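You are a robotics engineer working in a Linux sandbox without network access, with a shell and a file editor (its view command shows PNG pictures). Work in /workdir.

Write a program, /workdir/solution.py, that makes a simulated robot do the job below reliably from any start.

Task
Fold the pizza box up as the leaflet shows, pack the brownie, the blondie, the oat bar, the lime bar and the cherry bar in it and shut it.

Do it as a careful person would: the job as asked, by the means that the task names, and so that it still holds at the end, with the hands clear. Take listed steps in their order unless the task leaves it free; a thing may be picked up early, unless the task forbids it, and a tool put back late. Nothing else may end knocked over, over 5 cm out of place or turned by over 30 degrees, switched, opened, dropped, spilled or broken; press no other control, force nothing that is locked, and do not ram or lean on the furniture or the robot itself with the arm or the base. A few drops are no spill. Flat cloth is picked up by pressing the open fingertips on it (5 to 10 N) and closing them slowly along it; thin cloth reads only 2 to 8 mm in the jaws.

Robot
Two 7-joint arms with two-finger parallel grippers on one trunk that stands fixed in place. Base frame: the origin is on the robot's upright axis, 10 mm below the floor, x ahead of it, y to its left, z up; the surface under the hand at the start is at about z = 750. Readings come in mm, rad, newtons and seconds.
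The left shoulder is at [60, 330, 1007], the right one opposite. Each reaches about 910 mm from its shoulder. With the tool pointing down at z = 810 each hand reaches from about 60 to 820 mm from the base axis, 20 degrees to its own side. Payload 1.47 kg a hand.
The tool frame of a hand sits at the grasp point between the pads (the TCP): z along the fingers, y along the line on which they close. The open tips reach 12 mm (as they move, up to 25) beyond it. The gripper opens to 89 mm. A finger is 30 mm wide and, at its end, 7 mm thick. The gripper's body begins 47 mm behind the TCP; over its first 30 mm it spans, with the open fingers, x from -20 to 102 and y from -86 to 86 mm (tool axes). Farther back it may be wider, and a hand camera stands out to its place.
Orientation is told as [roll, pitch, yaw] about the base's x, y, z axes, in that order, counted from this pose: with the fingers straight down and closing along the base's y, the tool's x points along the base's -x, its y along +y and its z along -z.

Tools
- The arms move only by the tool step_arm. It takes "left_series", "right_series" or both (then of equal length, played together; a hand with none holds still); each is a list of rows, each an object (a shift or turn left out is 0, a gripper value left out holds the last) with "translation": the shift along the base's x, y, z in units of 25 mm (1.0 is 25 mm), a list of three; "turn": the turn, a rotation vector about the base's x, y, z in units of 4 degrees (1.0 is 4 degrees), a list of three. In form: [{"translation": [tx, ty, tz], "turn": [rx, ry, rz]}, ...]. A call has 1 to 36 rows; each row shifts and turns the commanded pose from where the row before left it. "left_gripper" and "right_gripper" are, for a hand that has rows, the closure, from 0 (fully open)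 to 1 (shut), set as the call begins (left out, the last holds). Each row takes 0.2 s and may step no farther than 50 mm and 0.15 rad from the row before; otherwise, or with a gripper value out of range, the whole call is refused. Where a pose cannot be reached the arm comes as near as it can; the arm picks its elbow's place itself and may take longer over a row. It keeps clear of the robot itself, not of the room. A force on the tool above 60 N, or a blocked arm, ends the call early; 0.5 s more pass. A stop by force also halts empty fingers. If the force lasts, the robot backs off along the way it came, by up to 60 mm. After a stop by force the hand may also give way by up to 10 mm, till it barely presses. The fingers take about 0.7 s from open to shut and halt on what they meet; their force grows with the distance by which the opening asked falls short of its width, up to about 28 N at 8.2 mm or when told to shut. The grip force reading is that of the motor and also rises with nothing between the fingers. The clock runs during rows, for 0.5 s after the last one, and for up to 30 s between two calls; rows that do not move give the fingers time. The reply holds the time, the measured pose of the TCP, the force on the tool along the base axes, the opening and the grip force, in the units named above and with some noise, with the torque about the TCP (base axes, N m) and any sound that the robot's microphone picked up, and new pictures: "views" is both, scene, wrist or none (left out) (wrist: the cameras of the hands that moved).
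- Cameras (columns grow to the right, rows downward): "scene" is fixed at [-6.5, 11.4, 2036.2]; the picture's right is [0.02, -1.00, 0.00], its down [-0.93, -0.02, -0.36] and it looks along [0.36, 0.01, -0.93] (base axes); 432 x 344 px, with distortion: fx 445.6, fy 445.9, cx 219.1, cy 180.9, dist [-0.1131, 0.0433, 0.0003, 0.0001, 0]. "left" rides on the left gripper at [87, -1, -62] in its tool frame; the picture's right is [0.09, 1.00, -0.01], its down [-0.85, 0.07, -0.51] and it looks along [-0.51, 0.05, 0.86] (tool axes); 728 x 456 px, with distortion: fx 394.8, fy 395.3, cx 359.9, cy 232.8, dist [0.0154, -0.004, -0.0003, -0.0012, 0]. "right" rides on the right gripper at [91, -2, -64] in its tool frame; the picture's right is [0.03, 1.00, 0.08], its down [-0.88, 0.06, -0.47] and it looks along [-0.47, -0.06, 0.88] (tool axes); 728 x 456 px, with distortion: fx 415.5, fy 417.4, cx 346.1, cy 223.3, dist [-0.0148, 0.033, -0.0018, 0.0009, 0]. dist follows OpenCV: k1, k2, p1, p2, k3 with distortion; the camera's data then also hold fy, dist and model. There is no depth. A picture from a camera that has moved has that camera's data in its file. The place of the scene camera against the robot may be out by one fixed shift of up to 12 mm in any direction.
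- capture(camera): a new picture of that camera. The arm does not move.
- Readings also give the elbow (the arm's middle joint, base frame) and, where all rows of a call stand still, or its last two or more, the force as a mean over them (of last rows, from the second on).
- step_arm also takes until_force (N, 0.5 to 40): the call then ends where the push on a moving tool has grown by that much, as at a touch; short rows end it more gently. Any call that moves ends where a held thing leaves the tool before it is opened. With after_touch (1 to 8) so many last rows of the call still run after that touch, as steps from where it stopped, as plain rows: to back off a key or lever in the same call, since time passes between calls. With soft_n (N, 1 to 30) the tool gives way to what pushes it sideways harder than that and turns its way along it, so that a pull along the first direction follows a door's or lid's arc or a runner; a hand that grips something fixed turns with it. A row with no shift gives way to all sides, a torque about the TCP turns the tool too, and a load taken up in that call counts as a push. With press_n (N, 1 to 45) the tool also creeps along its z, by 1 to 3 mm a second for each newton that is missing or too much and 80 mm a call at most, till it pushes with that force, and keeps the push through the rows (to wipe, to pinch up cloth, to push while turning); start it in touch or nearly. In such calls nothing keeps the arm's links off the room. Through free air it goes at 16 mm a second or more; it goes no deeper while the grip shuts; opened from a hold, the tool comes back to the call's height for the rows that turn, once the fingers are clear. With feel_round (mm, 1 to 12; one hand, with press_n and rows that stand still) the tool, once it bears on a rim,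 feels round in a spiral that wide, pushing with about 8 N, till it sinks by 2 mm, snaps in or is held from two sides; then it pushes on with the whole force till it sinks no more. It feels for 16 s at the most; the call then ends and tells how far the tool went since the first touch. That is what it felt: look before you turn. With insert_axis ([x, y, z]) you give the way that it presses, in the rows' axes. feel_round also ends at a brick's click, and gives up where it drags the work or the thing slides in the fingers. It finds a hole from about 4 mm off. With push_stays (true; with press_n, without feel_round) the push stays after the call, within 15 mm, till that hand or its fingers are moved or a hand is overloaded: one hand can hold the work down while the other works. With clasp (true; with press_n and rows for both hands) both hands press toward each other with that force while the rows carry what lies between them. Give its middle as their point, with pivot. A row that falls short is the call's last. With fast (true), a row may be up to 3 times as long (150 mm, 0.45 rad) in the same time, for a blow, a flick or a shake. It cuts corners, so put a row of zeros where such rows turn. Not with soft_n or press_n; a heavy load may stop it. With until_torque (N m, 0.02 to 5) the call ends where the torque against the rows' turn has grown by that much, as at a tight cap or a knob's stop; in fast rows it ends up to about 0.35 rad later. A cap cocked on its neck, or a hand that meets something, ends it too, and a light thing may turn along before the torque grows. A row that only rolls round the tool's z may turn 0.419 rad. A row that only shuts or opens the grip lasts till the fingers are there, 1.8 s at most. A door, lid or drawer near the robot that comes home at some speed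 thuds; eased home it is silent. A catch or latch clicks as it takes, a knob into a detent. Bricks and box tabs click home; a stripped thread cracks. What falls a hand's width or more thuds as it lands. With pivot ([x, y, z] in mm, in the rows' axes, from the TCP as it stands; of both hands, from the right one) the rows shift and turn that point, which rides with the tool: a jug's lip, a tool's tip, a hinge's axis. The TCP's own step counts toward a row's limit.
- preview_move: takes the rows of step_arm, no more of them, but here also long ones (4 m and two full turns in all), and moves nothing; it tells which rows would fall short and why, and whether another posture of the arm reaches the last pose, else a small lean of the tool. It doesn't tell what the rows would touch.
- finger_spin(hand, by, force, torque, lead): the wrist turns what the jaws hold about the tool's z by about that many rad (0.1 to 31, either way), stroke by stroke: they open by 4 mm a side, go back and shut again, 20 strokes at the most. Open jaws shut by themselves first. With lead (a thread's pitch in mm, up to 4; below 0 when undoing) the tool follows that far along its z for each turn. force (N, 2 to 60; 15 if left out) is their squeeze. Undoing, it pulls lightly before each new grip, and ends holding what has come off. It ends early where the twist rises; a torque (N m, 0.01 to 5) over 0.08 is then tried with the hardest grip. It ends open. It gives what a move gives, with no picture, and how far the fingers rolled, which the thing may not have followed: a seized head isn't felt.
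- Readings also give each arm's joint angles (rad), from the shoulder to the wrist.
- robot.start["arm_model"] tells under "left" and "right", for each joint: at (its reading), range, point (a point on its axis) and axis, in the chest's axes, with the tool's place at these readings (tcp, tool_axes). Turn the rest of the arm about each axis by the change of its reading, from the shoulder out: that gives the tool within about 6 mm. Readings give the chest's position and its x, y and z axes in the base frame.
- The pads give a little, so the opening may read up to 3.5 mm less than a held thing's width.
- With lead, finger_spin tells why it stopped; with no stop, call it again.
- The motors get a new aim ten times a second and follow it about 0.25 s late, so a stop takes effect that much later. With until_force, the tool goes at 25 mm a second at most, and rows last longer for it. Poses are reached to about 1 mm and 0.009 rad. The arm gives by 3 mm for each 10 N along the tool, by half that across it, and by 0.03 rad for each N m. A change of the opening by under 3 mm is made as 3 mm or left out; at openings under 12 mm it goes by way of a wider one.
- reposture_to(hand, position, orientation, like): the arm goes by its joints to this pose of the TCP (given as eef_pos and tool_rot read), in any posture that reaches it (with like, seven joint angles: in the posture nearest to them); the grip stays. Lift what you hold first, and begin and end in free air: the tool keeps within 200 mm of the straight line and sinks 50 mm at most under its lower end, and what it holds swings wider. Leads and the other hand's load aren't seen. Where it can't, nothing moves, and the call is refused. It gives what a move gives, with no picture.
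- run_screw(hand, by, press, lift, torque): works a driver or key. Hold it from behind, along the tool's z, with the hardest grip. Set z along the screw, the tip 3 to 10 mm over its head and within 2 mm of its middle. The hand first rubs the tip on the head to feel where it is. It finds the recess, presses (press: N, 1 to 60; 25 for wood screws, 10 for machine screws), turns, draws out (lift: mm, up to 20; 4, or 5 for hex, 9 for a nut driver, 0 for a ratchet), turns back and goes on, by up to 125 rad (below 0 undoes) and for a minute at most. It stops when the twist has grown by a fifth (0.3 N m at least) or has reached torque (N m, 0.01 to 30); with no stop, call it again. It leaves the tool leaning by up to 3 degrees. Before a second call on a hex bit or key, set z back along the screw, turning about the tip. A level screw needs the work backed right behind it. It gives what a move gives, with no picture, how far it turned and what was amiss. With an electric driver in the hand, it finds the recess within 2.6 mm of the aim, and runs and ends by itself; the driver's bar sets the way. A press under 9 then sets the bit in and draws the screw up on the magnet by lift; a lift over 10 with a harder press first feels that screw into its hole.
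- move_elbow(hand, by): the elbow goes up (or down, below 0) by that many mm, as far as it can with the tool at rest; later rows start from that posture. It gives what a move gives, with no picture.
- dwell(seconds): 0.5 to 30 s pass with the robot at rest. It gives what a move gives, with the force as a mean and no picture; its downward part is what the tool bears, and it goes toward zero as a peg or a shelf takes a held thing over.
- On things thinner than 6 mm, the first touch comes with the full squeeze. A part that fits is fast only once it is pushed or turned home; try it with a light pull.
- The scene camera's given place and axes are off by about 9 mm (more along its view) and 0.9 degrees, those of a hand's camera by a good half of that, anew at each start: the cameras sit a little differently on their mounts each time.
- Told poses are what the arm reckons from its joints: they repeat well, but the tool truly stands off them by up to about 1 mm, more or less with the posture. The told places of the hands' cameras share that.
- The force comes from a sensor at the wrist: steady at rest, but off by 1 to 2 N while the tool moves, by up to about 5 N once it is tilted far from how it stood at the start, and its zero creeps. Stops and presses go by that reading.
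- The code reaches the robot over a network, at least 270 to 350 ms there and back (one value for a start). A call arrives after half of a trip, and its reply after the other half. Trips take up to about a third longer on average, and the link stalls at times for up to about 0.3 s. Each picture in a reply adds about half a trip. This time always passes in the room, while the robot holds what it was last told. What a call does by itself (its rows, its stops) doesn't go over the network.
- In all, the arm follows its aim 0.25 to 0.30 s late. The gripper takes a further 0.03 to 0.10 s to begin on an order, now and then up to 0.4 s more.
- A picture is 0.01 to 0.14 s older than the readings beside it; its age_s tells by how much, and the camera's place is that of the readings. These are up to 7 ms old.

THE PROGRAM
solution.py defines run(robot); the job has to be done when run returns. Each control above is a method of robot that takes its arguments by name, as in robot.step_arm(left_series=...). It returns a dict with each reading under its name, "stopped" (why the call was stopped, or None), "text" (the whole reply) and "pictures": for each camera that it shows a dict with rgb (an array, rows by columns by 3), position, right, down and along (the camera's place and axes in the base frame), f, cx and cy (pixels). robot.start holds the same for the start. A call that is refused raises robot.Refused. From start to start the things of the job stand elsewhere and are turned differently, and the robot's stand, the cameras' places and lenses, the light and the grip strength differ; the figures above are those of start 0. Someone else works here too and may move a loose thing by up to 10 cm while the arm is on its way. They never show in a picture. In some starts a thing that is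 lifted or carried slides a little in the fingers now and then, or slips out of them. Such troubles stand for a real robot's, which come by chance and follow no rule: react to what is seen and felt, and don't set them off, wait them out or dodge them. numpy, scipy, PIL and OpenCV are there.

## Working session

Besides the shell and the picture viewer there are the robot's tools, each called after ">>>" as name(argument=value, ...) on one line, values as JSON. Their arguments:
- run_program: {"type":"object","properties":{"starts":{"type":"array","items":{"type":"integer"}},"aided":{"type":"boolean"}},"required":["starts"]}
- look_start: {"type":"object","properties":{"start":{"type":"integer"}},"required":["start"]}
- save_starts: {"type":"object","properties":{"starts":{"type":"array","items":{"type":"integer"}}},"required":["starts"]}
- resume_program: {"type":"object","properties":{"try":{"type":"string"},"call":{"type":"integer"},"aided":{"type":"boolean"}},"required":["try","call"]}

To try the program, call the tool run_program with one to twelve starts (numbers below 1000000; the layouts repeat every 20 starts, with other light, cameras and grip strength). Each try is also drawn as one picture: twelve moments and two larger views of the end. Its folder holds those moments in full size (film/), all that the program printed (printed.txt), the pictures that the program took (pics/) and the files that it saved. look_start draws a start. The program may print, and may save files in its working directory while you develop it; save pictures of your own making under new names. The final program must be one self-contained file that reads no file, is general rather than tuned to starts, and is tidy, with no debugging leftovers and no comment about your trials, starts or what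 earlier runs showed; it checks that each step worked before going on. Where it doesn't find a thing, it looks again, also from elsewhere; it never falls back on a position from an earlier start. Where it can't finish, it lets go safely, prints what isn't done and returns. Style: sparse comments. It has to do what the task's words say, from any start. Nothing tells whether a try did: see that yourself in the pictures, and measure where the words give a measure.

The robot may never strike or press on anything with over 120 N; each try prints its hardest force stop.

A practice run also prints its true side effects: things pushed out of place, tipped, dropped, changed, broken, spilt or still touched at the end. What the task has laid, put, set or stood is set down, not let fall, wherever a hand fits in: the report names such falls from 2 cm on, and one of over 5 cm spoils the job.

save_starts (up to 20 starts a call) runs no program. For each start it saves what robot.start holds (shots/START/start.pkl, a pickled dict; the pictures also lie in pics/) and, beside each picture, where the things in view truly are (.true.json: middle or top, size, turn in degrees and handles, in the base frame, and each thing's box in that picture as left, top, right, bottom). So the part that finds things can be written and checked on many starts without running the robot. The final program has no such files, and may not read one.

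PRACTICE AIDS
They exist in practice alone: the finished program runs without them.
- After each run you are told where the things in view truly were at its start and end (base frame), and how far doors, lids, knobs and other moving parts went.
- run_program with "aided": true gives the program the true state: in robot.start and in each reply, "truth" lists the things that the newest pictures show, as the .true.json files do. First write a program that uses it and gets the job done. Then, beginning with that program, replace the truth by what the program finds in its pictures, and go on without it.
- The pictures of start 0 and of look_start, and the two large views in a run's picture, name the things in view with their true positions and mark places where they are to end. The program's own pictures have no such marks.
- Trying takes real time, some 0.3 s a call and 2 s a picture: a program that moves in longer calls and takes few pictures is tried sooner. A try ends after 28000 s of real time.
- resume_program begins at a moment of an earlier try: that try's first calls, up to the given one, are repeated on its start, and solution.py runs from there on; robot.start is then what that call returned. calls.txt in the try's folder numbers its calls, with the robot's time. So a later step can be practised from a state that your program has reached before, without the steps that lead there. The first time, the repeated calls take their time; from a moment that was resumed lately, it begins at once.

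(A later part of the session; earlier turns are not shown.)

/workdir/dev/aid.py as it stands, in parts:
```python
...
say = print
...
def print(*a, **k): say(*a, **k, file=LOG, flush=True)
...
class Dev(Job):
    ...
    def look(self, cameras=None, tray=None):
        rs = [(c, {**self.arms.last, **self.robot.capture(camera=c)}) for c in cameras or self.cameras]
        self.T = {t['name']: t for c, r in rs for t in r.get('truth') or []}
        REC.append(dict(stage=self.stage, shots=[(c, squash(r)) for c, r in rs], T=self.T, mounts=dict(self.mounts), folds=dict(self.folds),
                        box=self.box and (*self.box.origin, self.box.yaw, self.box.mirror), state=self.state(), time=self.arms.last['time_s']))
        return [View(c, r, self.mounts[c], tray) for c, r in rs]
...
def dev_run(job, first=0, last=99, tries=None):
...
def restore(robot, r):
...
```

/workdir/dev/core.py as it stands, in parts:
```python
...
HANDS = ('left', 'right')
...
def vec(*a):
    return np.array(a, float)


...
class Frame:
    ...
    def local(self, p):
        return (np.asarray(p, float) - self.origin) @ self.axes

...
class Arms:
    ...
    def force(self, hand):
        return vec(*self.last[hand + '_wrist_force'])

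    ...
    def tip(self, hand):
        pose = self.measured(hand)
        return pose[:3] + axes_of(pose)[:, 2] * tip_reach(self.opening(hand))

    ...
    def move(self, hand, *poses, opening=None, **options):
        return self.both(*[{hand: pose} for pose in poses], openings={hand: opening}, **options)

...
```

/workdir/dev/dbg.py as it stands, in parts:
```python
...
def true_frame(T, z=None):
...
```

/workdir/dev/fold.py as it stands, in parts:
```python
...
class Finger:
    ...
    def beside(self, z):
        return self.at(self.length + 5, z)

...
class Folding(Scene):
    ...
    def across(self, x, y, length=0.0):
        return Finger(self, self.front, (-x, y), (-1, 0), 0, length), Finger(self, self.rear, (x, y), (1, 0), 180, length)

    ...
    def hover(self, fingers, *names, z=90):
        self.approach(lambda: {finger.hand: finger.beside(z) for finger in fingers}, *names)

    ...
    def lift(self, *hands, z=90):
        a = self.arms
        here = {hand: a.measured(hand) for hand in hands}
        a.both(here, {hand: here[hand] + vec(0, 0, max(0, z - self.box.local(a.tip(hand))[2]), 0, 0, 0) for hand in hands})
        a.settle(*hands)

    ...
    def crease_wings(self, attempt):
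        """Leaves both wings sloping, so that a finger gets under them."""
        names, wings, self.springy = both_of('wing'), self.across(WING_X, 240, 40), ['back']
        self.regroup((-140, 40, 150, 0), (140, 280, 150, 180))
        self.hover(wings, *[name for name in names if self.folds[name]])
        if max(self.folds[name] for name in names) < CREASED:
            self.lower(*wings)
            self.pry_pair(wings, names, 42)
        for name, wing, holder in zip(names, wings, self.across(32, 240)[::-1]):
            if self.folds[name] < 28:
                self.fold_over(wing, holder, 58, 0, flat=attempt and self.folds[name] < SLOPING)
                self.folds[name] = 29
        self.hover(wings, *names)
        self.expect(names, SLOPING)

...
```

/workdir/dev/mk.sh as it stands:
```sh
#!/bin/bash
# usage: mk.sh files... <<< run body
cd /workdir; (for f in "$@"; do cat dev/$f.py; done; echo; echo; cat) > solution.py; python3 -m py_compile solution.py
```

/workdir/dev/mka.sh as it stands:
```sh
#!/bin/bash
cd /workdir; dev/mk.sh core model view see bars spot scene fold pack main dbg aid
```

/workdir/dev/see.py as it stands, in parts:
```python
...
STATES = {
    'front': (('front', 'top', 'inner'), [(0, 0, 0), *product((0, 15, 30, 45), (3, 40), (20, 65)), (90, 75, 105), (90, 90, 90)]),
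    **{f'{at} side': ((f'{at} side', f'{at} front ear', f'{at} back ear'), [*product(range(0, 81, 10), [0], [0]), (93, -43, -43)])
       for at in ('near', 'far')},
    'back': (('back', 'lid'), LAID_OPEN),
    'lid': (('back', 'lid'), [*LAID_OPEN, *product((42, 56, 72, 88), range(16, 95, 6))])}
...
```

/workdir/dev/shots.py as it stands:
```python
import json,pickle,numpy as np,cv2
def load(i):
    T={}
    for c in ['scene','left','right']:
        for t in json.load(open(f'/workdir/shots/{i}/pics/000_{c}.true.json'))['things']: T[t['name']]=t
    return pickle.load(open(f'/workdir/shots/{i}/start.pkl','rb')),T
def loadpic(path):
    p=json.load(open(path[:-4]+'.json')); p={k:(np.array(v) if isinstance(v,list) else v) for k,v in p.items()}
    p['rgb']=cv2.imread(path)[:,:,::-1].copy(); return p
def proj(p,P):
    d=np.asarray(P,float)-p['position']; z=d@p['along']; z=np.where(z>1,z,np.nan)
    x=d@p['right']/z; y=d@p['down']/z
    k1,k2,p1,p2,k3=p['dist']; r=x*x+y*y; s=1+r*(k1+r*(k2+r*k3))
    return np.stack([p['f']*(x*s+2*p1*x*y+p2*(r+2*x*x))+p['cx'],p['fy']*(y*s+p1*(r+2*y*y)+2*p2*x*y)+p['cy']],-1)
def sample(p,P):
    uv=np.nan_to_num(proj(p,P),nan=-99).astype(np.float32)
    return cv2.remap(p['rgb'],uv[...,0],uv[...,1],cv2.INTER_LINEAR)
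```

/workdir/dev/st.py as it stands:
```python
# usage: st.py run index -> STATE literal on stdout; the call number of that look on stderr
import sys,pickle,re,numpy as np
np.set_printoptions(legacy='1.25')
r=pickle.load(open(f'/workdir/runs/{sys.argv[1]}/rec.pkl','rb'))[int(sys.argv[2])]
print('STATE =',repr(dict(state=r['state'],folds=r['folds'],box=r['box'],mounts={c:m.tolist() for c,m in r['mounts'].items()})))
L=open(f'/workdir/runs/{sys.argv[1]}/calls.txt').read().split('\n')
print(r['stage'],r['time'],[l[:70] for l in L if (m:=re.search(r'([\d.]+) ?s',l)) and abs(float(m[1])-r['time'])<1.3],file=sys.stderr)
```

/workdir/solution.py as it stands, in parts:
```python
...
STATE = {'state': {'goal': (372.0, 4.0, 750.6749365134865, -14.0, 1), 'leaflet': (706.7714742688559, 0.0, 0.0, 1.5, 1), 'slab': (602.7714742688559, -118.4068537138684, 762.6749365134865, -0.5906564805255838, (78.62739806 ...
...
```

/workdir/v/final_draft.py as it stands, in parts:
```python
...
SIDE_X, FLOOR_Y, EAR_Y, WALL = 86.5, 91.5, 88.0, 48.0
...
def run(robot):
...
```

>>> resume_program(try="128_start120", call=219, aided=true)

```text
start 120: the program ran to its end; ended at 786 s after 147 calls; force stops 0; side effects: none; picture: runs/130_start120/film.png
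truly, at the start (base frame, mm): pizza box middle [399.0, 26.0, 751.0], turned 6.0 degrees; brownie middle [606.0, -131.0, 773.0], turned 163.0 degrees; pizza box inside top [399.0, 28.0, 753.0], turned 6.0 degrees; blondie middle [589.0, -47.0, 774.0], turned 0.0 degrees; oat bar middle [603.0, 47.0, 773.0], turned 12.0 degrees; lime bar middle [606.0, -191.0, 773.0], turned 77.0 degrees; cherry bar middle [594.0, -268.0, 773.0], turned -38.0 degrees; pizza box right back ear middle [497.0, 153.0, 751.0], turned to 0.0 degrees (shut 90.0, open 0.0); pizza box back wall middle [387.0, 141.0, 751.0], turned to -0.0 degrees (shut 90.0, open 0.0); pizza box right side middle [509.0, 38.0, 751.0], turned to 0.0 degrees (shut 90.0, open 0.0); spouted juice bowl middle [603.0, -447.0, 778.0], turned -45.0 degrees; pizza box right lid wing middle [475.0, 265.0, 751.0], turned to 0.0 degrees (shut 90.0, open 0.0); pizza box lid middle [375.0, 251.0, 751.0], turned to 0.0 degrees (shut 90.0, open 0.0); pulp strainer middle [365.0, -404.0, 762.0], turned -53.0 degrees; pizza box left back ear middle [277.0, 129.0, 751.0], turned to 0.0 degrees (shut 90.0, open 0.0); pizza box left side middle [289.0, 14.0, 751.0], turned to 0.0 degrees (shut 90.0, open 0.0)
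truly, at the end (base frame, mm): pizza box middle [374.0, -9.0, 751.0], turned -12.0 degrees; brownie middle [606.0, -131.0, 773.0], turned 163.0 degrees; pizza box inside top [374.0, -8.0, 753.0], turned -12.0 degrees; blondie middle [589.0, -47.0, 774.0], turned 0.0 degrees; oat bar middle [603.0, 47.0, 773.0], turned 12.0 degrees; lime bar middle [606.0, -191.0, 773.0], turned 77.0 degrees; cherry bar middle [594.0, -268.0, 773.0], turned -38.0 degrees; pizza box wall top middle [354.0, -96.0, 799.0], turned to 94.6 degrees (shut 90.0, open 0.0); pizza box front wall middle [354.0, -99.0, 775.0], turned to 89.5 degrees (shut 90.0, open 0.0); pizza box inner wall middle [355.0, -92.0, 775.0], turned to 84.5 degrees (shut 90.0, open 0.0); pizza box right front ear middle [410.0, -108.0, 774.0], turned to 89.6 degrees (shut 90.0, open 0.0); pizza box left front ear middle [299.0, -84.0, 774.0], turned to 89.6 degrees (shut 90.0, open 0.0); pizza box back wall middle [398.0, 103.0, 756.0], turned to 10.4 degrees (shut 90.0, open 0.0); pizza box left back ear middle [334.0, 87.0, 774.0], turned to 96.1 degrees (shut 90.0, open 0.0); pizza box right back ear middle [450.0, 62.0, 774.0], turned to 94.9 degrees (shut 90.0, open 0.0); pizza box lid middle [422.0, 208.0, 782.0], turned to 4.3 degrees (shut 90.0, open 0.0)
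truly, parts that move: pizza box right back ear turns from 90 (shut) to 0 (open) degrees: 0 at the start, -78.9 to 172 on the way, 94.9 at the end; pizza box back wall turns from 90 (shut) to 0 (open) degrees: -0 at the start, -0.2 to 90.7 on the way, 10.4 at the end; pizza box right side turns from 90 (shut) to 0 (open) degrees: 0 at the start, 0 to 161.6 on the way, 91.5 at the end; pizza box right lid wing turns from 90 (shut) to 0 (open) degrees: 0 at the start, 0 to 172 on the way, 100.7 at the end; pizza box lid turns from 90 (shut) to 0 (open) degrees: 0 at the start, -1 to 24 on the way, 4.3 at the end; pizza box left back ear turns from 90 (shut) to 0 (open) degrees: 0 at the start, -78.9 to 170.9 on the way, 96.1 at the end; pizza box left side turns from 90 (shut) to 0 (open) degrees: 0 at the start, 0 to 161.3 on the way, 91.5 at the end; pizza box inner wall turns from 90 (shut) to 0 (open) degrees: 0 at the start, 0 to 107.5 on the way, 84.5 at the end
Rs=91.6 Lbe=96.4 Rbe=95.1 Lw=11.1 Rw=19.0
DONE
```

```bash
cd /workdir && cut -c1-150 runs/130_start120/log.txt; for s in 21 5 32; do python3 - $s <<'E'
import pickle,sys,subprocess
s=sys.argv[1]; R=pickle.load(open(f'/workdir/runs/125_start{s}/rec.pkl','rb'))
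i=[k for k,r in enumerate(R) if r['stage']=='crease_wings'][0]
print(s,i,end=' ',flush=True); subprocess.run(['python3','dev/st.py',f'125_start{s}',str(i)],stdout=subprocess.DEVNULL)
E
done 2>&1
```

```text
crease_wings 
  L1 t=496 ok 0.78 moved 1.6 err [0.6 0.2] -0.2 Ls=92 Lbe=96 Rbe=95 Lw=11 Rw=19 nw:8 fw:18
  L2 t=502 ok 0.78 moved 0.4 err [0.7 0.2] -0.1 Rs=92 b:0 l:1
  flat [-123.1  240.2   20.6] F[-9 -2  0] [ 48.2 240.5   3.7] F[ 5  0 38] Lw=42 ['ELBOW 375', 'ELBOW 375', 'ELBOW 375', 'ELBOW 375', 'ELBOW 375', 'ELB
  L3 t=535 ok 0.64 moved 2.0 err [0.1 0.9] -0.3 Lw=21 b:0 l:1
  flat [-48.7 238.3   5.2] F[-1 -2 37] [117.6 240.2  19.1] F[ 5  1 -2] Rw=54 ['ELBOW 376']
  L4 t=565 ok 0.69 moved 6.1 err [ 0.4 -0.6] 0.1 Rw=28 nw:17 fw:23
raise_back 
  L5 t=580 ok 0.72 moved 2.5 err [0.3 1.3] -0.0 fw=90 wt=95 iw=84
  reach 197.5 [ 24.9 -47.7   3.7] F[ 0  0 40] [109.4 303.   11.7] F[2 6 0]  
  wing up [ 24.8 -47.9   3.7] F[-1  0 41] lid=14 Rw=33 
  L6 t=610 ok 0.73 moved 2.6 err [1.4 1.2] 0.2 bw=7 b:8 l:0
  reach 253.3 [ 23.5 -47.8   3.7] F[ 0 -1 41] [  0.2 358.8  12.9] F[0 9 0]  
  back [ 23.5 -47.9   3.7] F[ 0  0 40] bw=91 lid=24 fl=2 
  rest 42 0 [ 23.5 -47.9   3.6] F[-1  0 40] bw=35 
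  lid down [ 23.5 -47.9   3.7] F[-1 -1 41] [ -0.1 288.9  35.5] F[0 0 0] lid=4 Rw=29 
fold_flap 
  L8 t=652 ok 0.90 moved 5.3 err [-0.5  1.8] -0.1 bw=6 b:9 l:0
  die [  0.6 358.1   8. ] F[1 0 0]  
  stamped [ -1.  192.1   5.1] F[ 0  0 35] [ -0.1 358.4   7.2] F[0 1 0] lid=2 fl=27 
  flap [ -1.  192.1   5.1] F[ 0  0 35] [  1.5 323.8  32.9] F[0 3 1] fl=94 
  L9 t=694 ok 0.77 moved 3.5 err [ 0.7 -0.4] -0.4 bw=9 lid=4 fl=52 b:8 f:49 l:6
fold_wings 
  L10 t=699 ok 0.67 moved 1.5 err [ 1.5 -0.7] -0.0  b:8 l:4
  flat [-68.5 241.1   5.9] F[-3  2 11] [ 45.9 242.2   3.9] F[-4  1 42] lid=2 Lw=172 ['ELBOW 368', 'ELBOW 369', 'ELBOW 369', 'ELBOW 369', 'ELBOW 369', 
  L11 t=736 ok 0.74 moved 8.6 err [ 0.6 -0.2] 0.3 lid=4 Lw=101 b:11 l:4
  flat [-48.6 238.2   5.2] F[ 1 -3 36] [ 66.7 240.5   4.5] F[2 0 7] lid=2 Rw=172 ['ELBOW 368']
  L12 t=784 ok 0.67 moved 3.1 err [0.2 1. ] -0.2 Lfe=90 Rfe=90 bw=10 lid=4 b:9 nw:102 fw:100 l:5
21 23 crease_wings 612.7 ['296 612.7 s step_arm', '297 613.0 s capture', '298 613.5 s capture', '299 614.0 s capture']
5 16 crease_wings 483.8 ['226 483.8 s step_arm', '227 484.2 s capture', '228 484.8 s capture']
32 16 crease_wings 484.1 ['229 484.1 s step_arm', '230 484.4 s capture', '231 484.9 s capture', '232 485.3 s capture']
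```

```bash
cd /workdir && sed -i "s/self.fold_over(wing, holder, 58, 0, flat=/self.fold_over(wing, holder, 68, 0, flat=/; s/self.folds\[name\] = 29/self.folds[name] = 32/" dev/fold.py && grep -n "68, 0, flat\|= 32$" dev/fold.py && cat > dev/flat_wings.txt <<'E'
class NoSqueeze(Dev):
    def pry_pair(self, pair, names, angle):
        self.folds.update(dict.fromkeys(names, 5)); self.lift(*HANDS); self.hover(pair, *names)

def run(robot):
    r = min(STATES, key=lambda r: abs(r['t'] - robot.start['time_s']) + np.linalg.norm(vec(*r['p']) - robot.start['left_eef_pos']))
    j = restore(robot, r); j.__class__ = NoSqueeze
    dev_run(j, 6, 7, 4)
E
python3 - <<'E' > /tmp/states.txt
import pickle,numpy as np
np.set_printoptions(legacy='1.25')
out=[]
for s,i in ((21,23),(5,16),(32,16)):
    r=pickle.load(open(f'/workdir/runs/125_start{s}/rec.pkl','rb'))[i]
    out.append(dict(state=r['state'],folds=r['folds'],box=r['box'],mounts={c:m.tolist() for c,m in r['mounts'].items()},t=r['time'],p=list(r['shots'][0][1]['left_eef_pos'])))
print('STATES =',repr(out))
E
cat /tmp/states.txt dev/flat_wings.txt | dev/mka.sh && echo built
```

```text
421:                self.fold_over(wing, holder, 68, 0, flat=attempt and self.folds[name] < SLOPING)
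422:                self.folds[name] = 32
built
```

>>> resume_program(try="125_start21", call=296, aided=true)

```text
start 21: the program ran to its end; ended at 638 s after 19 calls; force stops 0; side effects: none; picture: runs/131_start21/film.png
truly, at the start (base frame, mm): pizza box middle [460.0, -171.0, 744.0], turned 29.0 degrees; brownie middle [628.0, -67.0, 766.0], turned 58.0 degrees; pizza box inside top [459.0, -169.0, 745.0], turned 29.0 degrees; blondie middle [602.0, 72.0, 765.0], turned 26.0 degrees; oat bar middle [655.0, -141.0, 765.0], turned 152.0 degrees; lime bar middle [612.0, 2.0, 766.0], turned 169.0 degrees; cherry bar middle [575.0, 146.0, 766.0], turned 109.0 degrees; pizza box right lid wing middle [438.0, 79.0, 744.0], turned to 0.0 degrees (shut 90.0, open 0.0); pizza box lid flap middle [300.0, 121.0, 744.0], turned to 0.0 degrees (shut 90.0, open 0.0); pizza box lid middle [351.0, 28.0, 744.0], turned to 0.0 degrees (shut 90.0, open 0.0); pizza box left side middle [362.0, -224.0, 744.0], turned to 0.0 degrees (shut 90.0, open 0.0); pizza box back wall middle [404.0, -69.0, 744.0], turned to -0.0 degrees (shut 90.0, open 0.0); pizza box right back ear middle [501.0, -17.0, 744.0], turned to 0.0 degrees (shut 90.0, open 0.0); pizza box front wall middle [515.0, -272.0, 744.0], turned to -0.0 degrees (shut 90.0, open 0.0); pizza box left back ear middle [307.0, -123.0, 744.0], turned to 0.0 degrees (shut 90.0, open 0.0); pizza box left front ear middle [419.0, -327.0, 744.0], turned to -0.0 degrees (shut 90.0, open 0.0)
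truly, at the end (base frame, mm): pizza box middle [373.0, -126.0, 744.0], turned 2.0 degrees; brownie middle [628.0, -67.0, 766.0], turned 58.0 degrees; pizza box inside top [373.0, -125.0, 746.0], turned 2.0 degrees; blondie middle [602.0, 72.0, 765.0], turned 26.0 degrees; oat bar middle [655.0, -141.0, 765.0], turned 152.0 degrees; lime bar middle [612.0, 2.0, 766.0], turned 169.0 degrees; cherry bar middle [575.0, 146.0, 766.0], turned 109.0 degrees; pizza box left lid wing middle [266.0, 100.0, 744.0], turned to 0.0 degrees (shut 90.0, open 0.0); pizza box right lid wing middle [467.0, 106.0, 744.0], turned to 0.1 degrees (shut 90.0, open 0.0); pizza box right back ear middle [429.0, -39.0, 767.0], turned to 94.6 degrees (shut 90.0, open 0.0); pizza box left back ear middle [311.0, -44.0, 767.0], turned to 98.3 degrees (shut 90.0, open 0.0); pizza box lid middle [367.0, 100.0, 744.0], turned to 0.0 degrees (shut 90.0, open 0.0); marble slab middle [614.0, 9.0, 749.0], turned -76.0 degrees; pizza box lid flap middle [364.0, 206.0, 744.0], turned to 0.0 degrees (shut 90.0, open 0.0); pizza box back wall middle [370.0, -11.0, 744.0], turned to -0.0 degrees (shut 90.0, open 0.0); pizza box right side middle [459.0, -124.0, 768.0], turned to 91.6 degrees (shut 90.0, open 0.0)
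truly, parts that move: pizza box right lid wing turns from 90 (shut) to 0 (open) degrees: 0 at the start, 0 to 0.1 on the way, 0.1 at the end; pizza box lid flap turns from 90 (shut) to 0 (open) degrees: 0 at the start, 0 to 0 on the way, 0 at the end; pizza box lid turns from 90 (shut) to 0 (open) degrees: 0 at the start, -0.6 to 0.2 on the way, 0 at the end; pizza box left side turns from 90 (shut) to 0 (open) degrees: 0 at the start, 0 to 161.4 on the way, 91.6 at the end; pizza box back wall turns from 90 (shut) to 0 (open) degrees: -0 at the start, -0.2 to 0.5 on the way, -0 at the end; pizza box right back ear turns from 90 (shut) to 0 (open) degrees: 0 at the start, -78.9 to 169.5 on the way, 94.6 at the end; pizza box front wall turns from 90 (shut) to 0 (open) degrees: -0 at the start, -0.2 to 91.3 on the way, 89.5 at the end; pizza box left back ear turns from 90 (shut) to 0 (open) degrees: 0 at the start, -78.9 to 172 on the way, 98.3 at the end
FAILED crease_wings 0 AttributeError("'list' object has no attribute 'get'")
GAVE UP
```

>>> resume_program(try="125_start5", call=226, aided=true)

```text
start 5: the program ran to its end; ended at 512 s after 19 calls; force stops 0; side effects: none; picture: runs/132_start5/film.png
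truly, at the start (base frame, mm): pizza box middle [408.0, -58.0, 739.0], turned 2.0 degrees; brownie middle [610.0, 66.0, 762.0], turned 61.0 degrees; pizza box inside top [408.0, -56.0, 741.0], turned 2.0 degrees; blondie middle [625.0, 136.0, 761.0], turned -109.0 degrees; oat bar middle [617.0, -12.0, 762.0], turned 44.0 degrees; lime bar middle [610.0, -92.0, 761.0], turned -44.0 degrees; cherry bar middle [609.0, -167.0, 761.0], turned 113.0 degrees; pizza box right front ear middle [522.0, -172.0, 739.0], turned to -0.0 degrees (shut 90.0, open 0.0); pizza box inner wall middle [413.0, -228.0, 739.0], turned to 0.0 degrees (shut 90.0, open 0.0); pizza box lid middle [402.0, 169.0, 739.0], turned to 0.0 degrees (shut 90.0, open 0.0); pizza box wall top middle [412.0, -201.0, 739.0], turned to -0.0 degrees (shut 90.0, open 0.0); pizza box right lid wing middle [503.0, 174.0, 739.0], turned to 0.0 degrees (shut 90.0, open 0.0); pizza box front wall middle [411.0, -173.0, 739.0], turned to -0.0 degrees (shut 90.0, open 0.0); pizza box back wall middle [405.0, 58.0, 739.0], turned to -0.0 degrees (shut 90.0, open 0.0); pizza box lid flap middle [399.0, 274.0, 739.0], turned to 0.0 degrees (shut 90.0, open 0.0); pizza box right back ear middle [515.0, 61.0, 739.0], turned to 0.0 degrees (shut 90.0, open 0.0)
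truly, at the end (base frame, mm): pizza box middle [385.0, -60.0, 739.0], turned 0.0 degrees; brownie middle [610.0, 66.0, 762.0], turned 61.0 degrees; pizza box inside top [385.0, -58.0, 741.0], turned 0.0 degrees; blondie middle [625.0, 136.0, 761.0], turned -109.0 degrees; oat bar middle [617.0, -12.0, 762.0], turned 44.0 degrees; lime bar middle [610.0, -92.0, 761.0], turned -44.0 degrees; cherry bar middle [609.0, -167.0, 761.0], turned 113.0 degrees; pizza box left lid wing middle [286.0, 170.0, 739.0], turned to 0.0 degrees (shut 90.0, open 0.0); pizza box right lid wing middle [487.0, 169.0, 739.0], turned to 0.0 degrees (shut 90.0, open 0.0); pizza box left back ear middle [327.0, 25.0, 762.0], turned to 97.3 degrees (shut 90.0, open 0.0); pizza box right back ear middle [445.0, 25.0, 762.0], turned to 96.9 degrees (shut 90.0, open 0.0); pizza box lid middle [386.0, 166.0, 739.0], turned to -0.1 degrees (shut 90.0, open 0.0); pizza box lid flap middle [387.0, 272.0, 739.0], turned to 0.0 degrees (shut 90.0, open 0.0); pizza box back wall middle [386.0, 56.0, 739.0], turned to 0.1 degrees (shut 90.0, open 0.0); marble slab middle [617.0, -17.0, 744.0], turned -91.0 degrees; pizza box right side middle [471.0, -60.0, 763.0], turned to 91.6 degrees (shut 90.0, open 0.0)
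truly, parts that move: pizza box right front ear turns from 90 (shut) to 0 (open) degrees: -0 at the start, -78.9 to 171 on the way, 89.6 at the end; pizza box inner wall turns from 90 (shut) to 0 (open) degrees: 0 at the start, 0 to 106 on the way, 84.3 at the end; pizza box lid turns from 90 (shut) to 0 (open) degrees: 0 at the start, -0.5 to 0.1 on the way, -0.1 at the end; pizza box wall top turns from 90 (shut) to 0 (open) degrees: -0 at the start, -0 to 96.7 on the way, 94.8 at the end; pizza box right lid wing turns from 90 (shut) to 0 (open) degrees: 0 at the start, 0 to 0 on the way, 0 at the end; pizza box front wall turns from 90 (shut) to 0 (open) degrees: -0 at the start, -0 to 91.3 on the way, 89.5 at the end; pizza box back wall turns from 90 (shut) to 0 (open) degrees: -0 at the start, -0.2 to 0.5 on the way, 0.1 at the end; pizza box lid flap turns from 90 (shut) to 0 (open) degrees: 0 at the start, 0 to 0 on the way, 0 at the end
FAILED crease_wings 0 AttributeError("'list' object has no attribute 'get'")
GAVE UP
```

```bash
cd /workdir && for d in runs/13[12]_*; do echo == $d; sed "s/\['ELBOW.*//" $d/log.txt | cut -c1-130; done
```

```text
== runs/131_start21
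crease_wings 
  L0 t=618 ok 0.82 moved 2.6 err [-0.1  0.5] -0.2 Rs=92 Lbe=98 Rbe=95
FAILED AttributeError("'list' object has no attribute 'get'") [('crease_wings', 1307), ('pry_pair', 1848), ('hover', 970), ('appro
  failed  
== runs/132_start5
crease_wings 
  L0 t=488 ok 0.72 moved 3.1 err [-0.2 -0.2] -0.4 Rs=92 Lbe=97 Rbe=97
FAILED AttributeError("'list' object has no attribute 'get'") [('crease_wings', 1307), ('pry_pair', 1848), ('hover', 970), ('appro
  failed  
```

```bash
cd /workdir && sed -i 's/STATES/SAVED/' /tmp/states.txt dev/flat_wings.txt && cat /tmp/states.txt dev/flat_wings.txt | dev/mka.sh && echo built
```

```text
built
```

>>> resume_program(try="125_start21", call=296, aided=true)

```text
start 21: the program ran to its end; ended at 945 s after 176 calls; force stops 0; side effects: none; picture: runs/133_start21/film.png
truly, at the start (base frame, mm): pizza box middle [460.0, -171.0, 744.0], turned 29.0 degrees; brownie middle [628.0, -67.0, 766.0], turned 58.0 degrees; pizza box inside top [459.0, -169.0, 745.0], turned 29.0 degrees; blondie middle [602.0, 72.0, 765.0], turned 26.0 degrees; oat bar middle [655.0, -141.0, 765.0], turned 152.0 degrees; lime bar middle [612.0, 2.0, 766.0], turned 169.0 degrees; cherry bar middle [575.0, 146.0, 766.0], turned 109.0 degrees; pizza box right lid wing middle [438.0, 79.0, 744.0], turned to 0.0 degrees (shut 90.0, open 0.0); pizza box lid flap middle [300.0, 121.0, 744.0], turned to 0.0 degrees (shut 90.0, open 0.0); pizza box lid middle [351.0, 28.0, 744.0], turned to 0.0 degrees (shut 90.0, open 0.0); pizza box left side middle [362.0, -224.0, 744.0], turned to 0.0 degrees (shut 90.0, open 0.0); pizza box back wall middle [404.0, -69.0, 744.0], turned to -0.0 degrees (shut 90.0, open 0.0); pizza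 box right back ear middle [501.0, -17.0, 744.0], turned to 0.0 degrees (shut 90.0, open 0.0); pizza box front wall middle [515.0, -272.0, 744.0], turned to -0.0 degrees (shut 90.0, open 0.0); pizza box left back ear middle [307.0, -123.0, 744.0], turned to 0.0 degrees (shut 90.0, open 0.0); pizza box left front ear middle [419.0, -327.0, 744.0], turned to -0.0 degrees (shut 90.0, open 0.0)
truly, at the end (base frame, mm): pizza box middle [370.0, -118.0, 744.0], turned 2.0 degrees; brownie middle [628.0, -67.0, 766.0], turned 58.0 degrees; pizza box inside top [370.0, -117.0, 745.0], turned 2.0 degrees; blondie middle [602.0, 72.0, 765.0], turned 26.0 degrees; oat bar middle [655.0, -141.0, 765.0], turned 152.0 degrees; lime bar middle [612.0, 2.0, 766.0], turned 169.0 degrees; cherry bar middle [575.0, 146.0, 766.0], turned 109.0 degrees; pizza box wall top middle [374.0, -207.0, 792.0], turned to 94.5 degrees (shut 90.0, open 0.0); pizza box inner wall middle [373.0, -203.0, 768.0], turned to 84.6 degrees (shut 90.0, open 0.0); pizza box front wall middle [374.0, -210.0, 768.0], turned to 89.4 degrees (shut 90.0, open 0.0); pizza box lid flap middle [359.0, 211.0, 778.0], turned to 1.4 degrees (shut 90.0, open 0.0); pizza box right side middle [456.0, -115.0, 768.0], turned to 91.6 degrees (shut 90.0, open 0.0); pizza box lid middle [362.0, 107.0, 762.0], turned to 3.7 degrees (shut 90.0, open 0.0); pizza box left side middle [285.0, -121.0, 768.0], turned to 91.5 degrees (shut 90.0, open 0.0); pizza box right lid wing middle [460.0, 112.0, 772.0], turned to 33.4 degrees (shut 90.0, open 0.0); pizza box left lid wing middle [264.0, 105.0, 771.0], turned to 29.1 degrees (shut 90.0, open 0.0)
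truly, parts that move: pizza box right lid wing turns from 90 (shut) to 0 (open) degrees: 0 at the start, 0 to 61.6 on the way, 33.4 at the end; pizza box lid flap turns from 90 (shut) to 0 (open) degrees: 0 at the start, 0 to 1.8 on the way, 1.4 at the end; pizza box lid turns from 90 (shut) to 0 (open) degrees: 0 at the start, -0.6 to 24 on the way, 3.7 at the end; pizza box left side turns from 90 (shut) to 0 (open) degrees: 0 at the start, 0 to 91.6 on the way, 91.5 at the end; pizza box back wall turns from 90 (shut) to 0 (open) degrees: -0 at the start, -0.1 to 90.7 on the way, 35.5 at the end; pizza box right back ear turns from 90 (shut) to 0 (open) degrees: 0 at the start, 0 to 94.6 on the way, 94.6 at the end; pizza box front wall turns from 90 (shut) to 0 (open) degrees: -0 at the start, -0 to 89.5 on the way, 89.4 at the end; pizza box left back ear turns from 90 (shut) to 0 (open) degrees: 0 at the start, 0 to 98.3 on the way, 98.3 at the end
FAILED crease_wings 0 Failure('the near wing stands at 0 degrees')
DONE
```

>>> resume_program(try="125_start5", call=226, aided=true)

```text
start 5: the program ran to its end; ended at 816 s after 165 calls; force stops 0; side effects: none; picture: runs/134_start5/film.png
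truly, at the start (base frame, mm): pizza box middle [408.0, -58.0, 739.0], turned 2.0 degrees; brownie middle [610.0, 66.0, 762.0], turned 61.0 degrees; pizza box inside top [408.0, -56.0, 741.0], turned 2.0 degrees; blondie middle [625.0, 136.0, 761.0], turned -109.0 degrees; oat bar middle [617.0, -12.0, 762.0], turned 44.0 degrees; lime bar middle [610.0, -92.0, 761.0], turned -44.0 degrees; cherry bar middle [609.0, -167.0, 761.0], turned 113.0 degrees; pizza box right front ear middle [522.0, -172.0, 739.0], turned to -0.0 degrees (shut 90.0, open 0.0); pizza box inner wall middle [413.0, -228.0, 739.0], turned to 0.0 degrees (shut 90.0, open 0.0); pizza box lid middle [402.0, 169.0, 739.0], turned to 0.0 degrees (shut 90.0, open 0.0); pizza box wall top middle [412.0, -201.0, 739.0], turned to -0.0 degrees (shut 90.0, open 0.0); pizza box right lid wing middle [503.0, 174.0, 739.0], turned to 0.0 degrees (shut 90.0, open 0.0); pizza box front wall middle [411.0, -173.0, 739.0], turned to -0.0 degrees (shut 90.0, open 0.0); pizza box back wall middle [405.0, 58.0, 739.0], turned to -0.0 degrees (shut 90.0, open 0.0); pizza box lid flap middle [399.0, 274.0, 739.0], turned to 0.0 degrees (shut 90.0, open 0.0); pizza box right back ear middle [515.0, 61.0, 739.0], turned to 0.0 degrees (shut 90.0, open 0.0)
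truly, at the end (base frame, mm): pizza box middle [390.0, -60.0, 739.0], turned 1.0 degrees; brownie middle [610.0, 66.0, 762.0], turned 61.0 degrees; pizza box inside top [390.0, -58.0, 741.0], turned 1.0 degrees; blondie middle [625.0, 136.0, 761.0], turned -109.0 degrees; oat bar middle [617.0, -12.0, 762.0], turned 44.0 degrees; lime bar middle [610.0, -92.0, 761.0], turned -44.0 degrees; pizza box wall top middle [392.0, -148.0, 787.0], turned to 94.7 degrees (shut 90.0, open 0.0); pizza box inner wall middle [392.0, -144.0, 763.0], turned to 84.4 degrees (shut 90.0, open 0.0); pizza box front wall middle [393.0, -152.0, 763.0], turned to 89.5 degrees (shut 90.0, open 0.0); pizza box lid flap middle [382.0, 270.0, 774.0], turned to 1.4 degrees (shut 90.0, open 0.0); pizza box right side middle [476.0, -58.0, 763.0], turned to 91.5 degrees (shut 90.0, open 0.0); pizza box lid middle [385.0, 165.0, 757.0], turned to 3.9 degrees (shut 90.0, open 0.0); pizza box left side middle [304.0, -62.0, 763.0], turned to 90.9 degrees (shut 90.0, open 0.0); pizza box right lid wing middle [482.0, 169.0, 768.0], turned to 35.5 degrees (shut 90.0, open 0.0); pizza box left lid wing middle [287.0, 164.0, 768.0], turned to 36.1 degrees (shut 90.0, open 0.0); pizza box right back ear middle [447.0, 27.0, 762.0], turned to 96.8 degrees (shut 90.0, open 0.0)
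truly, parts that move: pizza box right front ear turns from 90 (shut) to 0 (open) degrees: -0 at the start, -0 to -0 on the way, -0 at the end; pizza box inner wall turns from 90 (shut) to 0 (open) degrees: 0 at the start, 0 to 84.4 on the way, 84.4 at the end; pizza box lid turns from 90 (shut) to 0 (open) degrees: 0 at the start, -0.9 to 23.6 on the way, 3.9 at the end; pizza box wall top turns from 90 (shut) to 0 (open) degrees: -0 at the start, -0 to 94.8 on the way, 94.7 at the end; pizza box right lid wing turns from 90 (shut) to 0 (open) degrees: 0 at the start, 0 to 64.7 on the way, 35.5 at the end; pizza box front wall turns from 90 (shut) to 0 (open) degrees: -0 at the start, -0 to 89.5 on the way, 89.5 at the end; pizza box back wall turns from 90 (shut) to 0 (open) degrees: -0 at the start, -0.1 to 90.8 on the way, 37.1 at the end; pizza box lid flap turns from 90 (shut) to 0 (open) degrees: 0 at the start, 0 to 2 on the way, 1.4 at the end
FAILED crease_wings 0 Failure('the near wing stands at 15 degrees')
DONE
```

```bash
cd /workdir && for d in runs/13[34]_*; do echo == $d; sed "s/\['ELBOW.*//" $d/log.txt | cut -c1-130; done
```

```text
== runs/133_start21
crease_wings 
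  L0 t=618 ok 0.82 moved 2.5 err [-0.2  0.6] -0.2 Rs=92 Lbe=98 Rbe=95
  L1 t=626 ok 0.82 moved 0.3 err [-0.1  0.6] -0.2  nw:0 fw:0
  L2 t=631 ok 0.85 moved 1.2 err [0.2 0.5] 0.0 Ls=92 b:0 l:0
  flat [-108.9  239.9   24.5] F[0 0 0] [ 49.6 240.    4.3] F[ 3  0 41]  
  L3 t=663 ok 0.79 moved 3.0 err [-0.   0.9] -0.2  b:0 l:0
  flat [-53.8 239.7   4.1] F[-5  0 47] [109.7 239.   23.3] F[-1  0  0]  
  L4 t=695 ok 0.77 moved 6.6 err [-0.3  0.5] -0.3  nw:0 fw:0
FAILED Failure('the near wing stands at 0 degrees') [] []
  failed  
crease_wings 1
  L6 t=718 ok 0.93 moved 1.4 err [-0.4 -0.2] 0.1 Lfe=90 Rfe=90 fw=90 wt=94 iw=85 b:0 l:0
  L7 t=733 ok 0.84 moved 1.1 err [-0.4  0.3] -0.3 
  L8 t=741 ok 0.79 moved 0.4 err [-0.3  0.6] -0.3  nw:0 fw:0
  L9 t=746 ok 0.90 moved 1.8 err [0.3 0.5] 0.0  b:0 l:0
  loaded [0.6 2.5] [-132.4  238.7    0.2] F[-17   1   0] [ 48.5 240.5   4.3] F[11  0 41]  
  pry [-133.   241.4   15.7] F[ 0  0 -1] [ 48.  240.3   4.3] F[ 0  0 43] Lw=15 
  flat [-115.   240.8   26.2] F[-8  0  2] [ 48.6 240.7   4.4] F[ 5  0 40] Lw=56 
  L10 t=790 ok 0.83 moved 4.6 err [-0.1  0.7] -0.2 Lw=29 b:0 l:1
  loaded [ 1.  -0.1] [-51.3 238.5   4.1] F[-12  -1  44] [134.1 240.1   0.2] F[16  1  6]  
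  pry [-52.7 239.    4. ] F[-4  0 45] [135.9 239.   14.9] F[-1  0  0] Rw=15 
  flat [-51.4 238.2   3.7] F[-6  0 45] [114.  240.   25.2] F[5 0 1] Rw=62 
  L11 t=835 ok 0.75 moved 3.8 err [-0.2  0.3] -0.4 Rw=33 nw:26 fw:31
raise_back 
  L12 t=847 ok 0.72 moved 3.4 err [0.4 0.1] 0.1 
  L13 t=860 ok 0.73 moved 1.1 err [ 0.1 -0. ] 0.2 
  L14 t=875 ok 0.79 moved 2.4 err [0.2 1.3] -0.2 
  reach 194.9 [ 23.5 -46.3   3.3] F[-1  0 40] [107.6 300.4  11.5] F[ 1  2 -1]  
  wing up [ 23.3 -46.6   3.3] F[-1  0 40] lid=14 Rw=36 
  L15 t=903 ok 0.80 moved 5.7 err [-0.5  1.3] -0.0 bw=7 b:7 l:0
  reach 249.3 [ 24.2 -45.3   3.2] F[-3  0 42] [ -0.4 354.8  11.7] F[ 0 -1 -1]  
  back [ 24.3 -45.3   3.2] F[-2  0 41] bw=91 lid=24 fl=2 
  rest 42 0 [ 24.3 -45.3   3.2] F[-2  0 41] bw=36 
  lid down [ 24.3 -45.4   3.2] F[-2  0 41] [ -1.5 289.5  34.9] F[-1 -1  0] lid=4 Rw=33 
== runs/134_start5
crease_wings 
  L0 t=488 ok 0.71 moved 3.1 err [-0.3 -0.1] -0.5 Rs=92 Lbe=97 Rbe=97
  L1 t=498 ok 0.71 moved 0.5 err [-0.4 -0.4] -0.4  nw:0 fw:0
  L2 t=503 ok 0.76 moved 1.3 err [-0.2 -0.5] -0.2 Ls=92 b:0 l:0
  flat [-121.   242.1   25.1] F[-14  -1   4] [ 51.8 240.2   3.8] F[ 9  0 38] Lw=39 
  L3 t=538 ok 0.60 moved 6.3 err [-0.6  0.7] -0.5 Lw=18 b:0 l:1
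  flat [-53.3 238.7   4.5] F[-6 -1 42] [117.8 240.6  27.9] F[11  2  3] Rw=45 
  L4 t=572 ok 0.66 moved 9.3 err [-0.2 -0.6] 0.0 Rw=22 nw:15 fw:17
  L5 t=578 ok 0.69 moved 0.3 err [-0.1 -0.8] 0.0  nw:15 fw:17
FAILED Failure('the near wing stands at 15 degrees') [] []
  failed  
crease_wings 1
  L7 t=605 ok 0.82 moved 0.9 err [-1.  -0.7] -0.1 Lfe=90 fw=90 wt=95 iw=84 b:0 l:0
  L8 t=620 ok 0.80 moved 0.3 err [-0.8 -0.7] 0.1 
  L9 t=632 ok 0.83 moved 2.3 err [-0.8 -0.6] -0.2 
  L10 t=648 ok 0.82 moved 3.7 err [-0.3  0.5] -0.5  nw:14 fw:21
  L11 t=652 ok 0.75 moved 2.6 err [-0.2 -0.1] -0.1  b:0 l:1
  loaded [0.  4.4] [-131.8  240.3    2. ] F[-17   0   4] [ 43.7 241.2   4.1] F[10  0 44] Lw=20 
  pry [-132.4  242.4   16.3] F[0 0 0] [ 43.  240.6   4.1] F[-2 -1 45] Lw=27 
  flat [-111.4  239.6   24.5] F[-5 -1 -1] [ 43.5 241.6   4.1] F[ 1 -1 43] Lw=66 
  L12 t=697 ok 0.66 moved 4.3 err [-0.9  0.6] -0.6 Lw=36 b:0 l:1
  flat [-49.8 238.1   4.5] F[-1 -1 39] [111.3 239.3  22.5] F[ 4  0 -3] Rw=65 
  L13 t=729 ok 0.67 moved 8.2 err [ 0.4 -0.8] 0.3 Rw=35 nw:35 fw:26
raise_back 
  L14 t=744 ok 0.69 moved 2.3 err [-0.   1.1] 0.3 
  reach 196.6 [ 24.2 -46.5   3.3] F[-3  1 40] [108.3 302.1  11.5] F[1 5 0]  
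  wing up [ 24.2 -46.6   3.3] F[-3  1 41] lid=14 Rw=38 
  L15 t=774 ok 0.71 moved 1.5 err [-0.5  1. ] 0.0 bw=7 b:6 l:1
  reach 251.5 [ 24.9 -46.1   3.3] F[-2 -1 41] [  0.8 357.   11.5] F[-1  7  0]  
  back [ 25.2 -46.3   3.3] F[-2 -1 40] bw=91 lid=24 fl=2 
  rest 36 8 [ 25.2 -46.3   3.3] F[-2 -1 40] bw=37 
  lid down [ 25.2 -46.3   3.3] F[-1 -1 40] [ -0.3 289.8  34.5] F[0 0 0] lid=4 Rw=36 
```

```bash
cd /workdir; cat > dev/at_121.txt <<'E'
def run(robot):
    j = restore(robot, STATE); a = j.arms
    z = j.box.origin[2]
    j.look(); j.box = true_frame(j.T, z)
    def tell(): say(*['%s %s F%s q%s' % (h[0], j.box.local(a.tip(h)), a.force(h), np.round(a.last[h + '_joint angles'], 2).tolist()) for h in HANDS])
    tell()
    side = j.across(SIDE_X, 0, WALL)[1]
    for h in (100, 85, 70, 56, 42, 25, 12):
        try: a.move(side.hand, side.beside(h), step=20)
        except Failure as e: say(e); tell(); break
        tell()
    j.look()
E
(python3 dev/st.py 114_start101 8; cat dev/at_121.txt) | dev/mka.sh
```

```text
fold_sides 126.1 ['60 126.1 s step_arm', '61 126.4 s capture', '62 126.9 s capture']
```

>>> resume_program(try="128_start121", call=84, aided=true)

```text
start 121: the program ran to its end; ended at 188 s after 13 calls; force stops 1, the hardest at 63 N; side effects: bake box is still touched; picture: runs/135_start121/film.png
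truly, at the start (base frame, mm): pizza box middle [460.0, -171.0, 744.0], turned 29.0 degrees; brownie middle [628.0, -67.0, 766.0], turned 58.0 degrees; pizza box inside top [459.0, -169.0, 745.0], turned 29.0 degrees; blondie middle [602.0, 72.0, 765.0], turned 26.0 degrees; oat bar middle [655.0, -141.0, 765.0], turned 152.0 degrees; lime bar middle [612.0, 2.0, 766.0], turned 169.0 degrees; cherry bar middle [575.0, 146.0, 766.0], turned 109.0 degrees; pizza box lid flap middle [300.0, 121.0, 744.0], turned to 0.0 degrees (shut 90.0, open 0.0); pizza box left side middle [362.0, -224.0, 744.0], turned to 0.0 degrees (shut 90.0, open 0.0); pizza box right lid wing middle [438.0, 79.0, 744.0], turned to 0.0 degrees (shut 90.0, open 0.0); pizza box lid middle [351.0, 28.0, 744.0], turned to 0.0 degrees (shut 90.0, open 0.0); pizza box left front ear middle [419.0, -327.0, 744.0], turned to -0.0 degrees (shut 90.0, open 0.0); pizza box front wall middle [515.0, -272.0, 744.0], turned to -0.0 degrees (shut 90.0, open 0.0); pizza box left back ear middle [307.0, -123.0, 744.0], turned to 0.0 degrees (shut 90.0, open 0.0); pizza box wall top middle [528.0, -296.0, 744.0], turned to -0.0 degrees (shut 90.0, open 0.0); pizza box back wall middle [404.0, -69.0, 744.0], turned to -0.0 degrees (shut 90.0, open 0.0)
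truly, at the end (base frame, mm): pizza box middle [372.0, -107.0, 744.0], turned 1.0 degrees; brownie middle [628.0, -67.0, 766.0], turned 58.0 degrees; pizza box inside top [372.0, -105.0, 745.0], turned 1.0 degrees; blondie middle [602.0, 72.0, 765.0], turned 26.0 degrees; oat bar middle [655.0, -141.0, 765.0], turned 152.0 degrees; lime bar middle [612.0, 2.0, 766.0], turned 169.0 degrees; cherry bar middle [575.0, 146.0, 766.0], turned 109.0 degrees; pizza box left side middle [287.0, -108.0, 768.0], turned to 93.5 degrees (shut 90.0, open 0.0); pizza box right side middle [481.0, -105.0, 752.0], turned to 20.0 degrees (shut 90.0, open 0.0); pizza box left back ear middle [266.0, -1.0, 769.0], turned to -43.5 degrees (shut 90.0, open 0.0); pizza box right back ear middle [479.0, 10.0, 752.0], turned to 0.0 degrees (shut 90.0, open 0.0); pizza box right front ear middle [483.0, -223.0, 752.0], turned to 0.0 degrees (shut 90.0, open 0.0); pizza box back wall middle [370.0, 9.0, 744.0], turned to 0.0 degrees (shut 90.0, open 0.0); pizza box front wall middle [374.0, -223.0, 744.0], turned to 0.0 degrees (shut 90.0, open 0.0); marble slab middle [614.0, 9.0, 749.0], turned -76.0 degrees; pizza box wall top middle [374.0, -250.0, 744.0], turned to 0.2 degrees (shut 90.0, open 0.0)
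truly, parts that move: pizza box lid flap turns from 90 (shut) to 0 (open) degrees: 0 at the start, 0 to 0.2 on the way, 0.2 at the end; pizza box left side turns from 90 (shut) to 0 (open) degrees: 0 at the start, 0 to 161.6 on the way, 93.5 at the end; pizza box right lid wing turns from 90 (shut) to 0 (open) degrees: 0 at the start, 0 to 0 on the way, 0 at the end; pizza box lid turns from 90 (shut) to 0 (open) degrees: 0 at the start, 0 to 0.2 on the way, -0 at the end; pizza box left front ear turns from 90 (shut) to 0 (open) degrees: -0 at the start, -78.9 to -0 on the way, -43.5 at the end; pizza box front wall turns from 90 (shut) to 0 (open) degrees: -0 at the start, -0 to 0.2 on the way, 0 at the end; pizza box left back ear turns from 90 (shut) to 0 (open) degrees: 0 at the start, -78.9 to 0 on the way, -43.5 at the end; pizza box wall top turns from 90 (shut) to 0 (open) degrees: -0 at the start, -0 to 0.2 on the way, 0.2 at the end
l [157.1  -0.2 119.1] F[-0.4  0.  -0.2] q[0.67, 0.69, 0.09, 1.28, -0.03, 1.2, 0.77] r [-51.8   1.1   5. ] F[-2.6 -1.4  6.4] q[0.22, -0.03, 0.5, 2.8, -0.34, 0.28, -2.15]
l [154.7   0.6 100.4] F[-0.7  0.  -0.1] q[0.7, 0.66, 0.08, 1.4, -0.06, 1.08, 0.8] r [-51.6   1.2   5. ] F[-2.6 -1.3  6.9] q[0.22, -0.03, 0.5, 2.79, -0.34, 0.28, -2.15]
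l [154.   -0.1  85. ] F[-0.4  0.2 -0.6] q[0.7, 0.68, 0.08, 1.41, -0.06, 1.05, 0.8] r [-51.6   1.2   5. ] F[-2.  -1.3  6.2] q[0.22, -0.03, 0.5, 2.8, -0.34, 0.28, -2.15]
l [154.8   0.4  70.1] F[-0.5  0.2 -0.2] q[0.69, 0.7, 0.08, 1.42, -0.06, 1.02, 0.8] r [-51.6   1.2   5. ] F[-1.9 -1.2  6.1] q[0.22, -0.03, 0.5, 2.79, -0.34, 0.28, -2.14]
l [154.1   0.1  55.8] F[-0.6  0.3 -0.1] q[0.7, 0.72, 0.08, 1.44, -0.06, 0.99, 0.8] r [-51.4   1.2   5. ] F[-2.2 -1.2  6.4] q[0.22, -0.03, 0.5, 2.8, -0.34, 0.28, -2.14]
l [154.6  -0.7  41.7] F[-0.5  0.3 -0.2] q[0.7, 0.74, 0.08, 1.44, -0.06, 0.96, 0.8] r [-51.5   1.2   5. ] F[-2.  -1.1  6.1] q[0.22, -0.03, 0.5, 2.79, -0.34, 0.28, -2.14]
l [154.2   0.4  24.8] F[-0.4  0.4 -0.3] q[0.7, 0.77, 0.07, 1.45, -0.06, 0.93, 0.8] r [-51.5   1.2   5. ] F[-1.8 -1.2  5.9] q[0.22, -0.03, 0.5, 2.79, -0.34, 0.28, -2.14]
l [154.8  -0.4  12.1] F[-0.2  0.2 -0.3] q[0.7, 0.79, 0.07, 1.45, -0.06, 0.91, 0.8] r [-51.4   1.3   5. ] F[-2.1 -1.   6.4] q[0.22, -0.03, 0.5, 2.79, -0.34, 0.28, -2.14]
```

View /workdir/runs/135_start121/film.png

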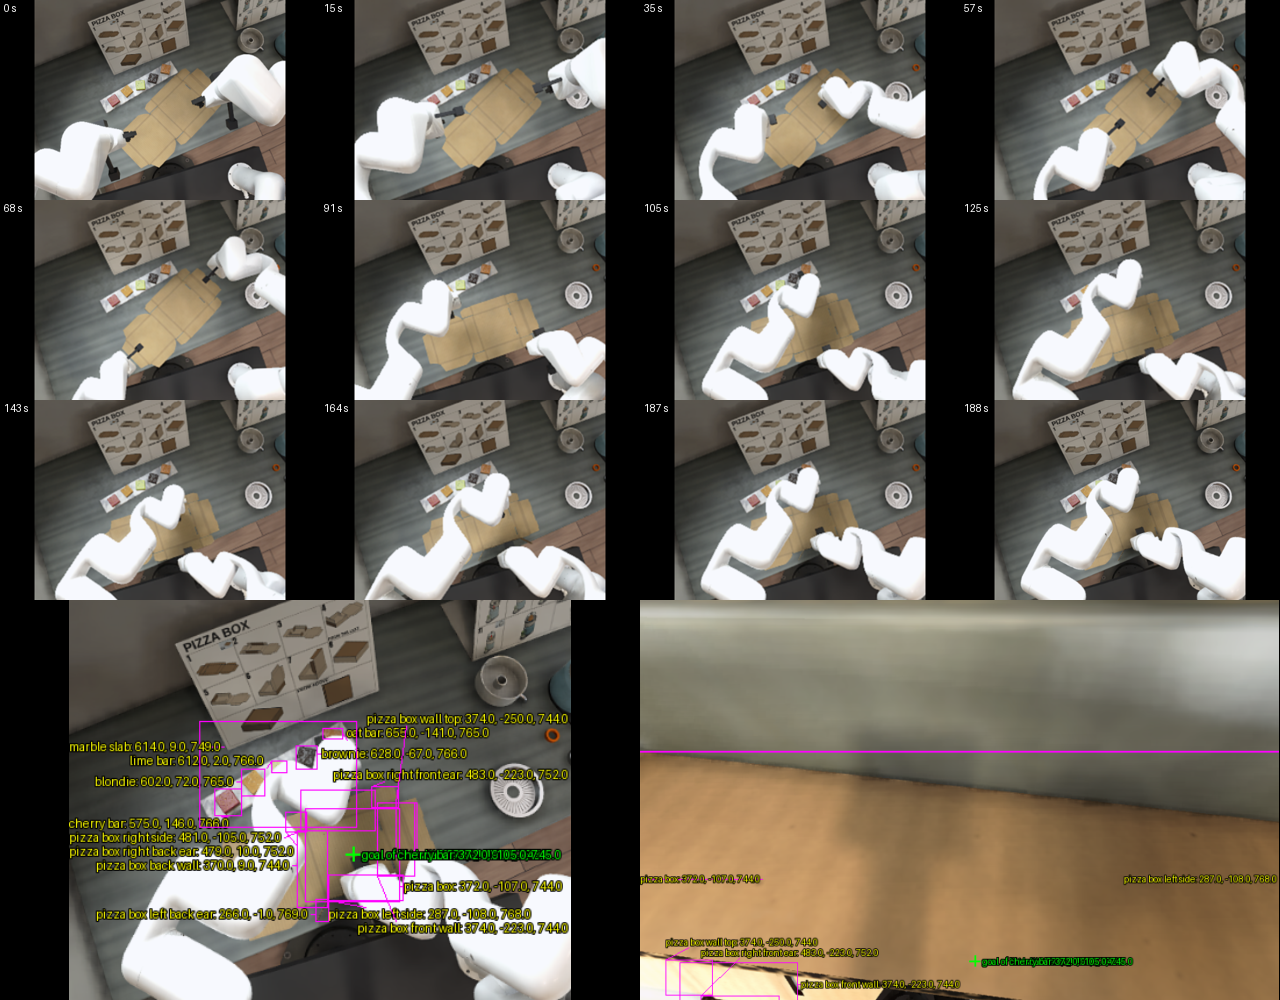

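```bash
cd /workdir && grep -l "bake box" shots/*/pics/*.true.json shots/*/*.true.json 2>/dev/null | head -5; python3 - <<'E'
import sys; sys.path.insert(0,'/workdir/dev')
from shots import load
for i in range(0,20):
    s,T=load(i)
    print(i,[(n,[round(x) for x in t['centre']]) for n,t in T.items() if not n.startswith('pizza') and n not in ('brownie','blondie','oat bar','lime bar','cherry bar','marble slab','box leaflet','pulp strainer','spouted juice bowl') and 'centre' in t])
E
```

```text
0 []
1 []
2 []
3 []
4 []
5 []
6 []
7 []
8 []
9 []
10 []
11 []
12 []
13 []
14 []
15 []
16 []
17 []
18 [('drip dish', [413, -613, 748]), ('juicer base', [459, -752, 797])]
19 []
```

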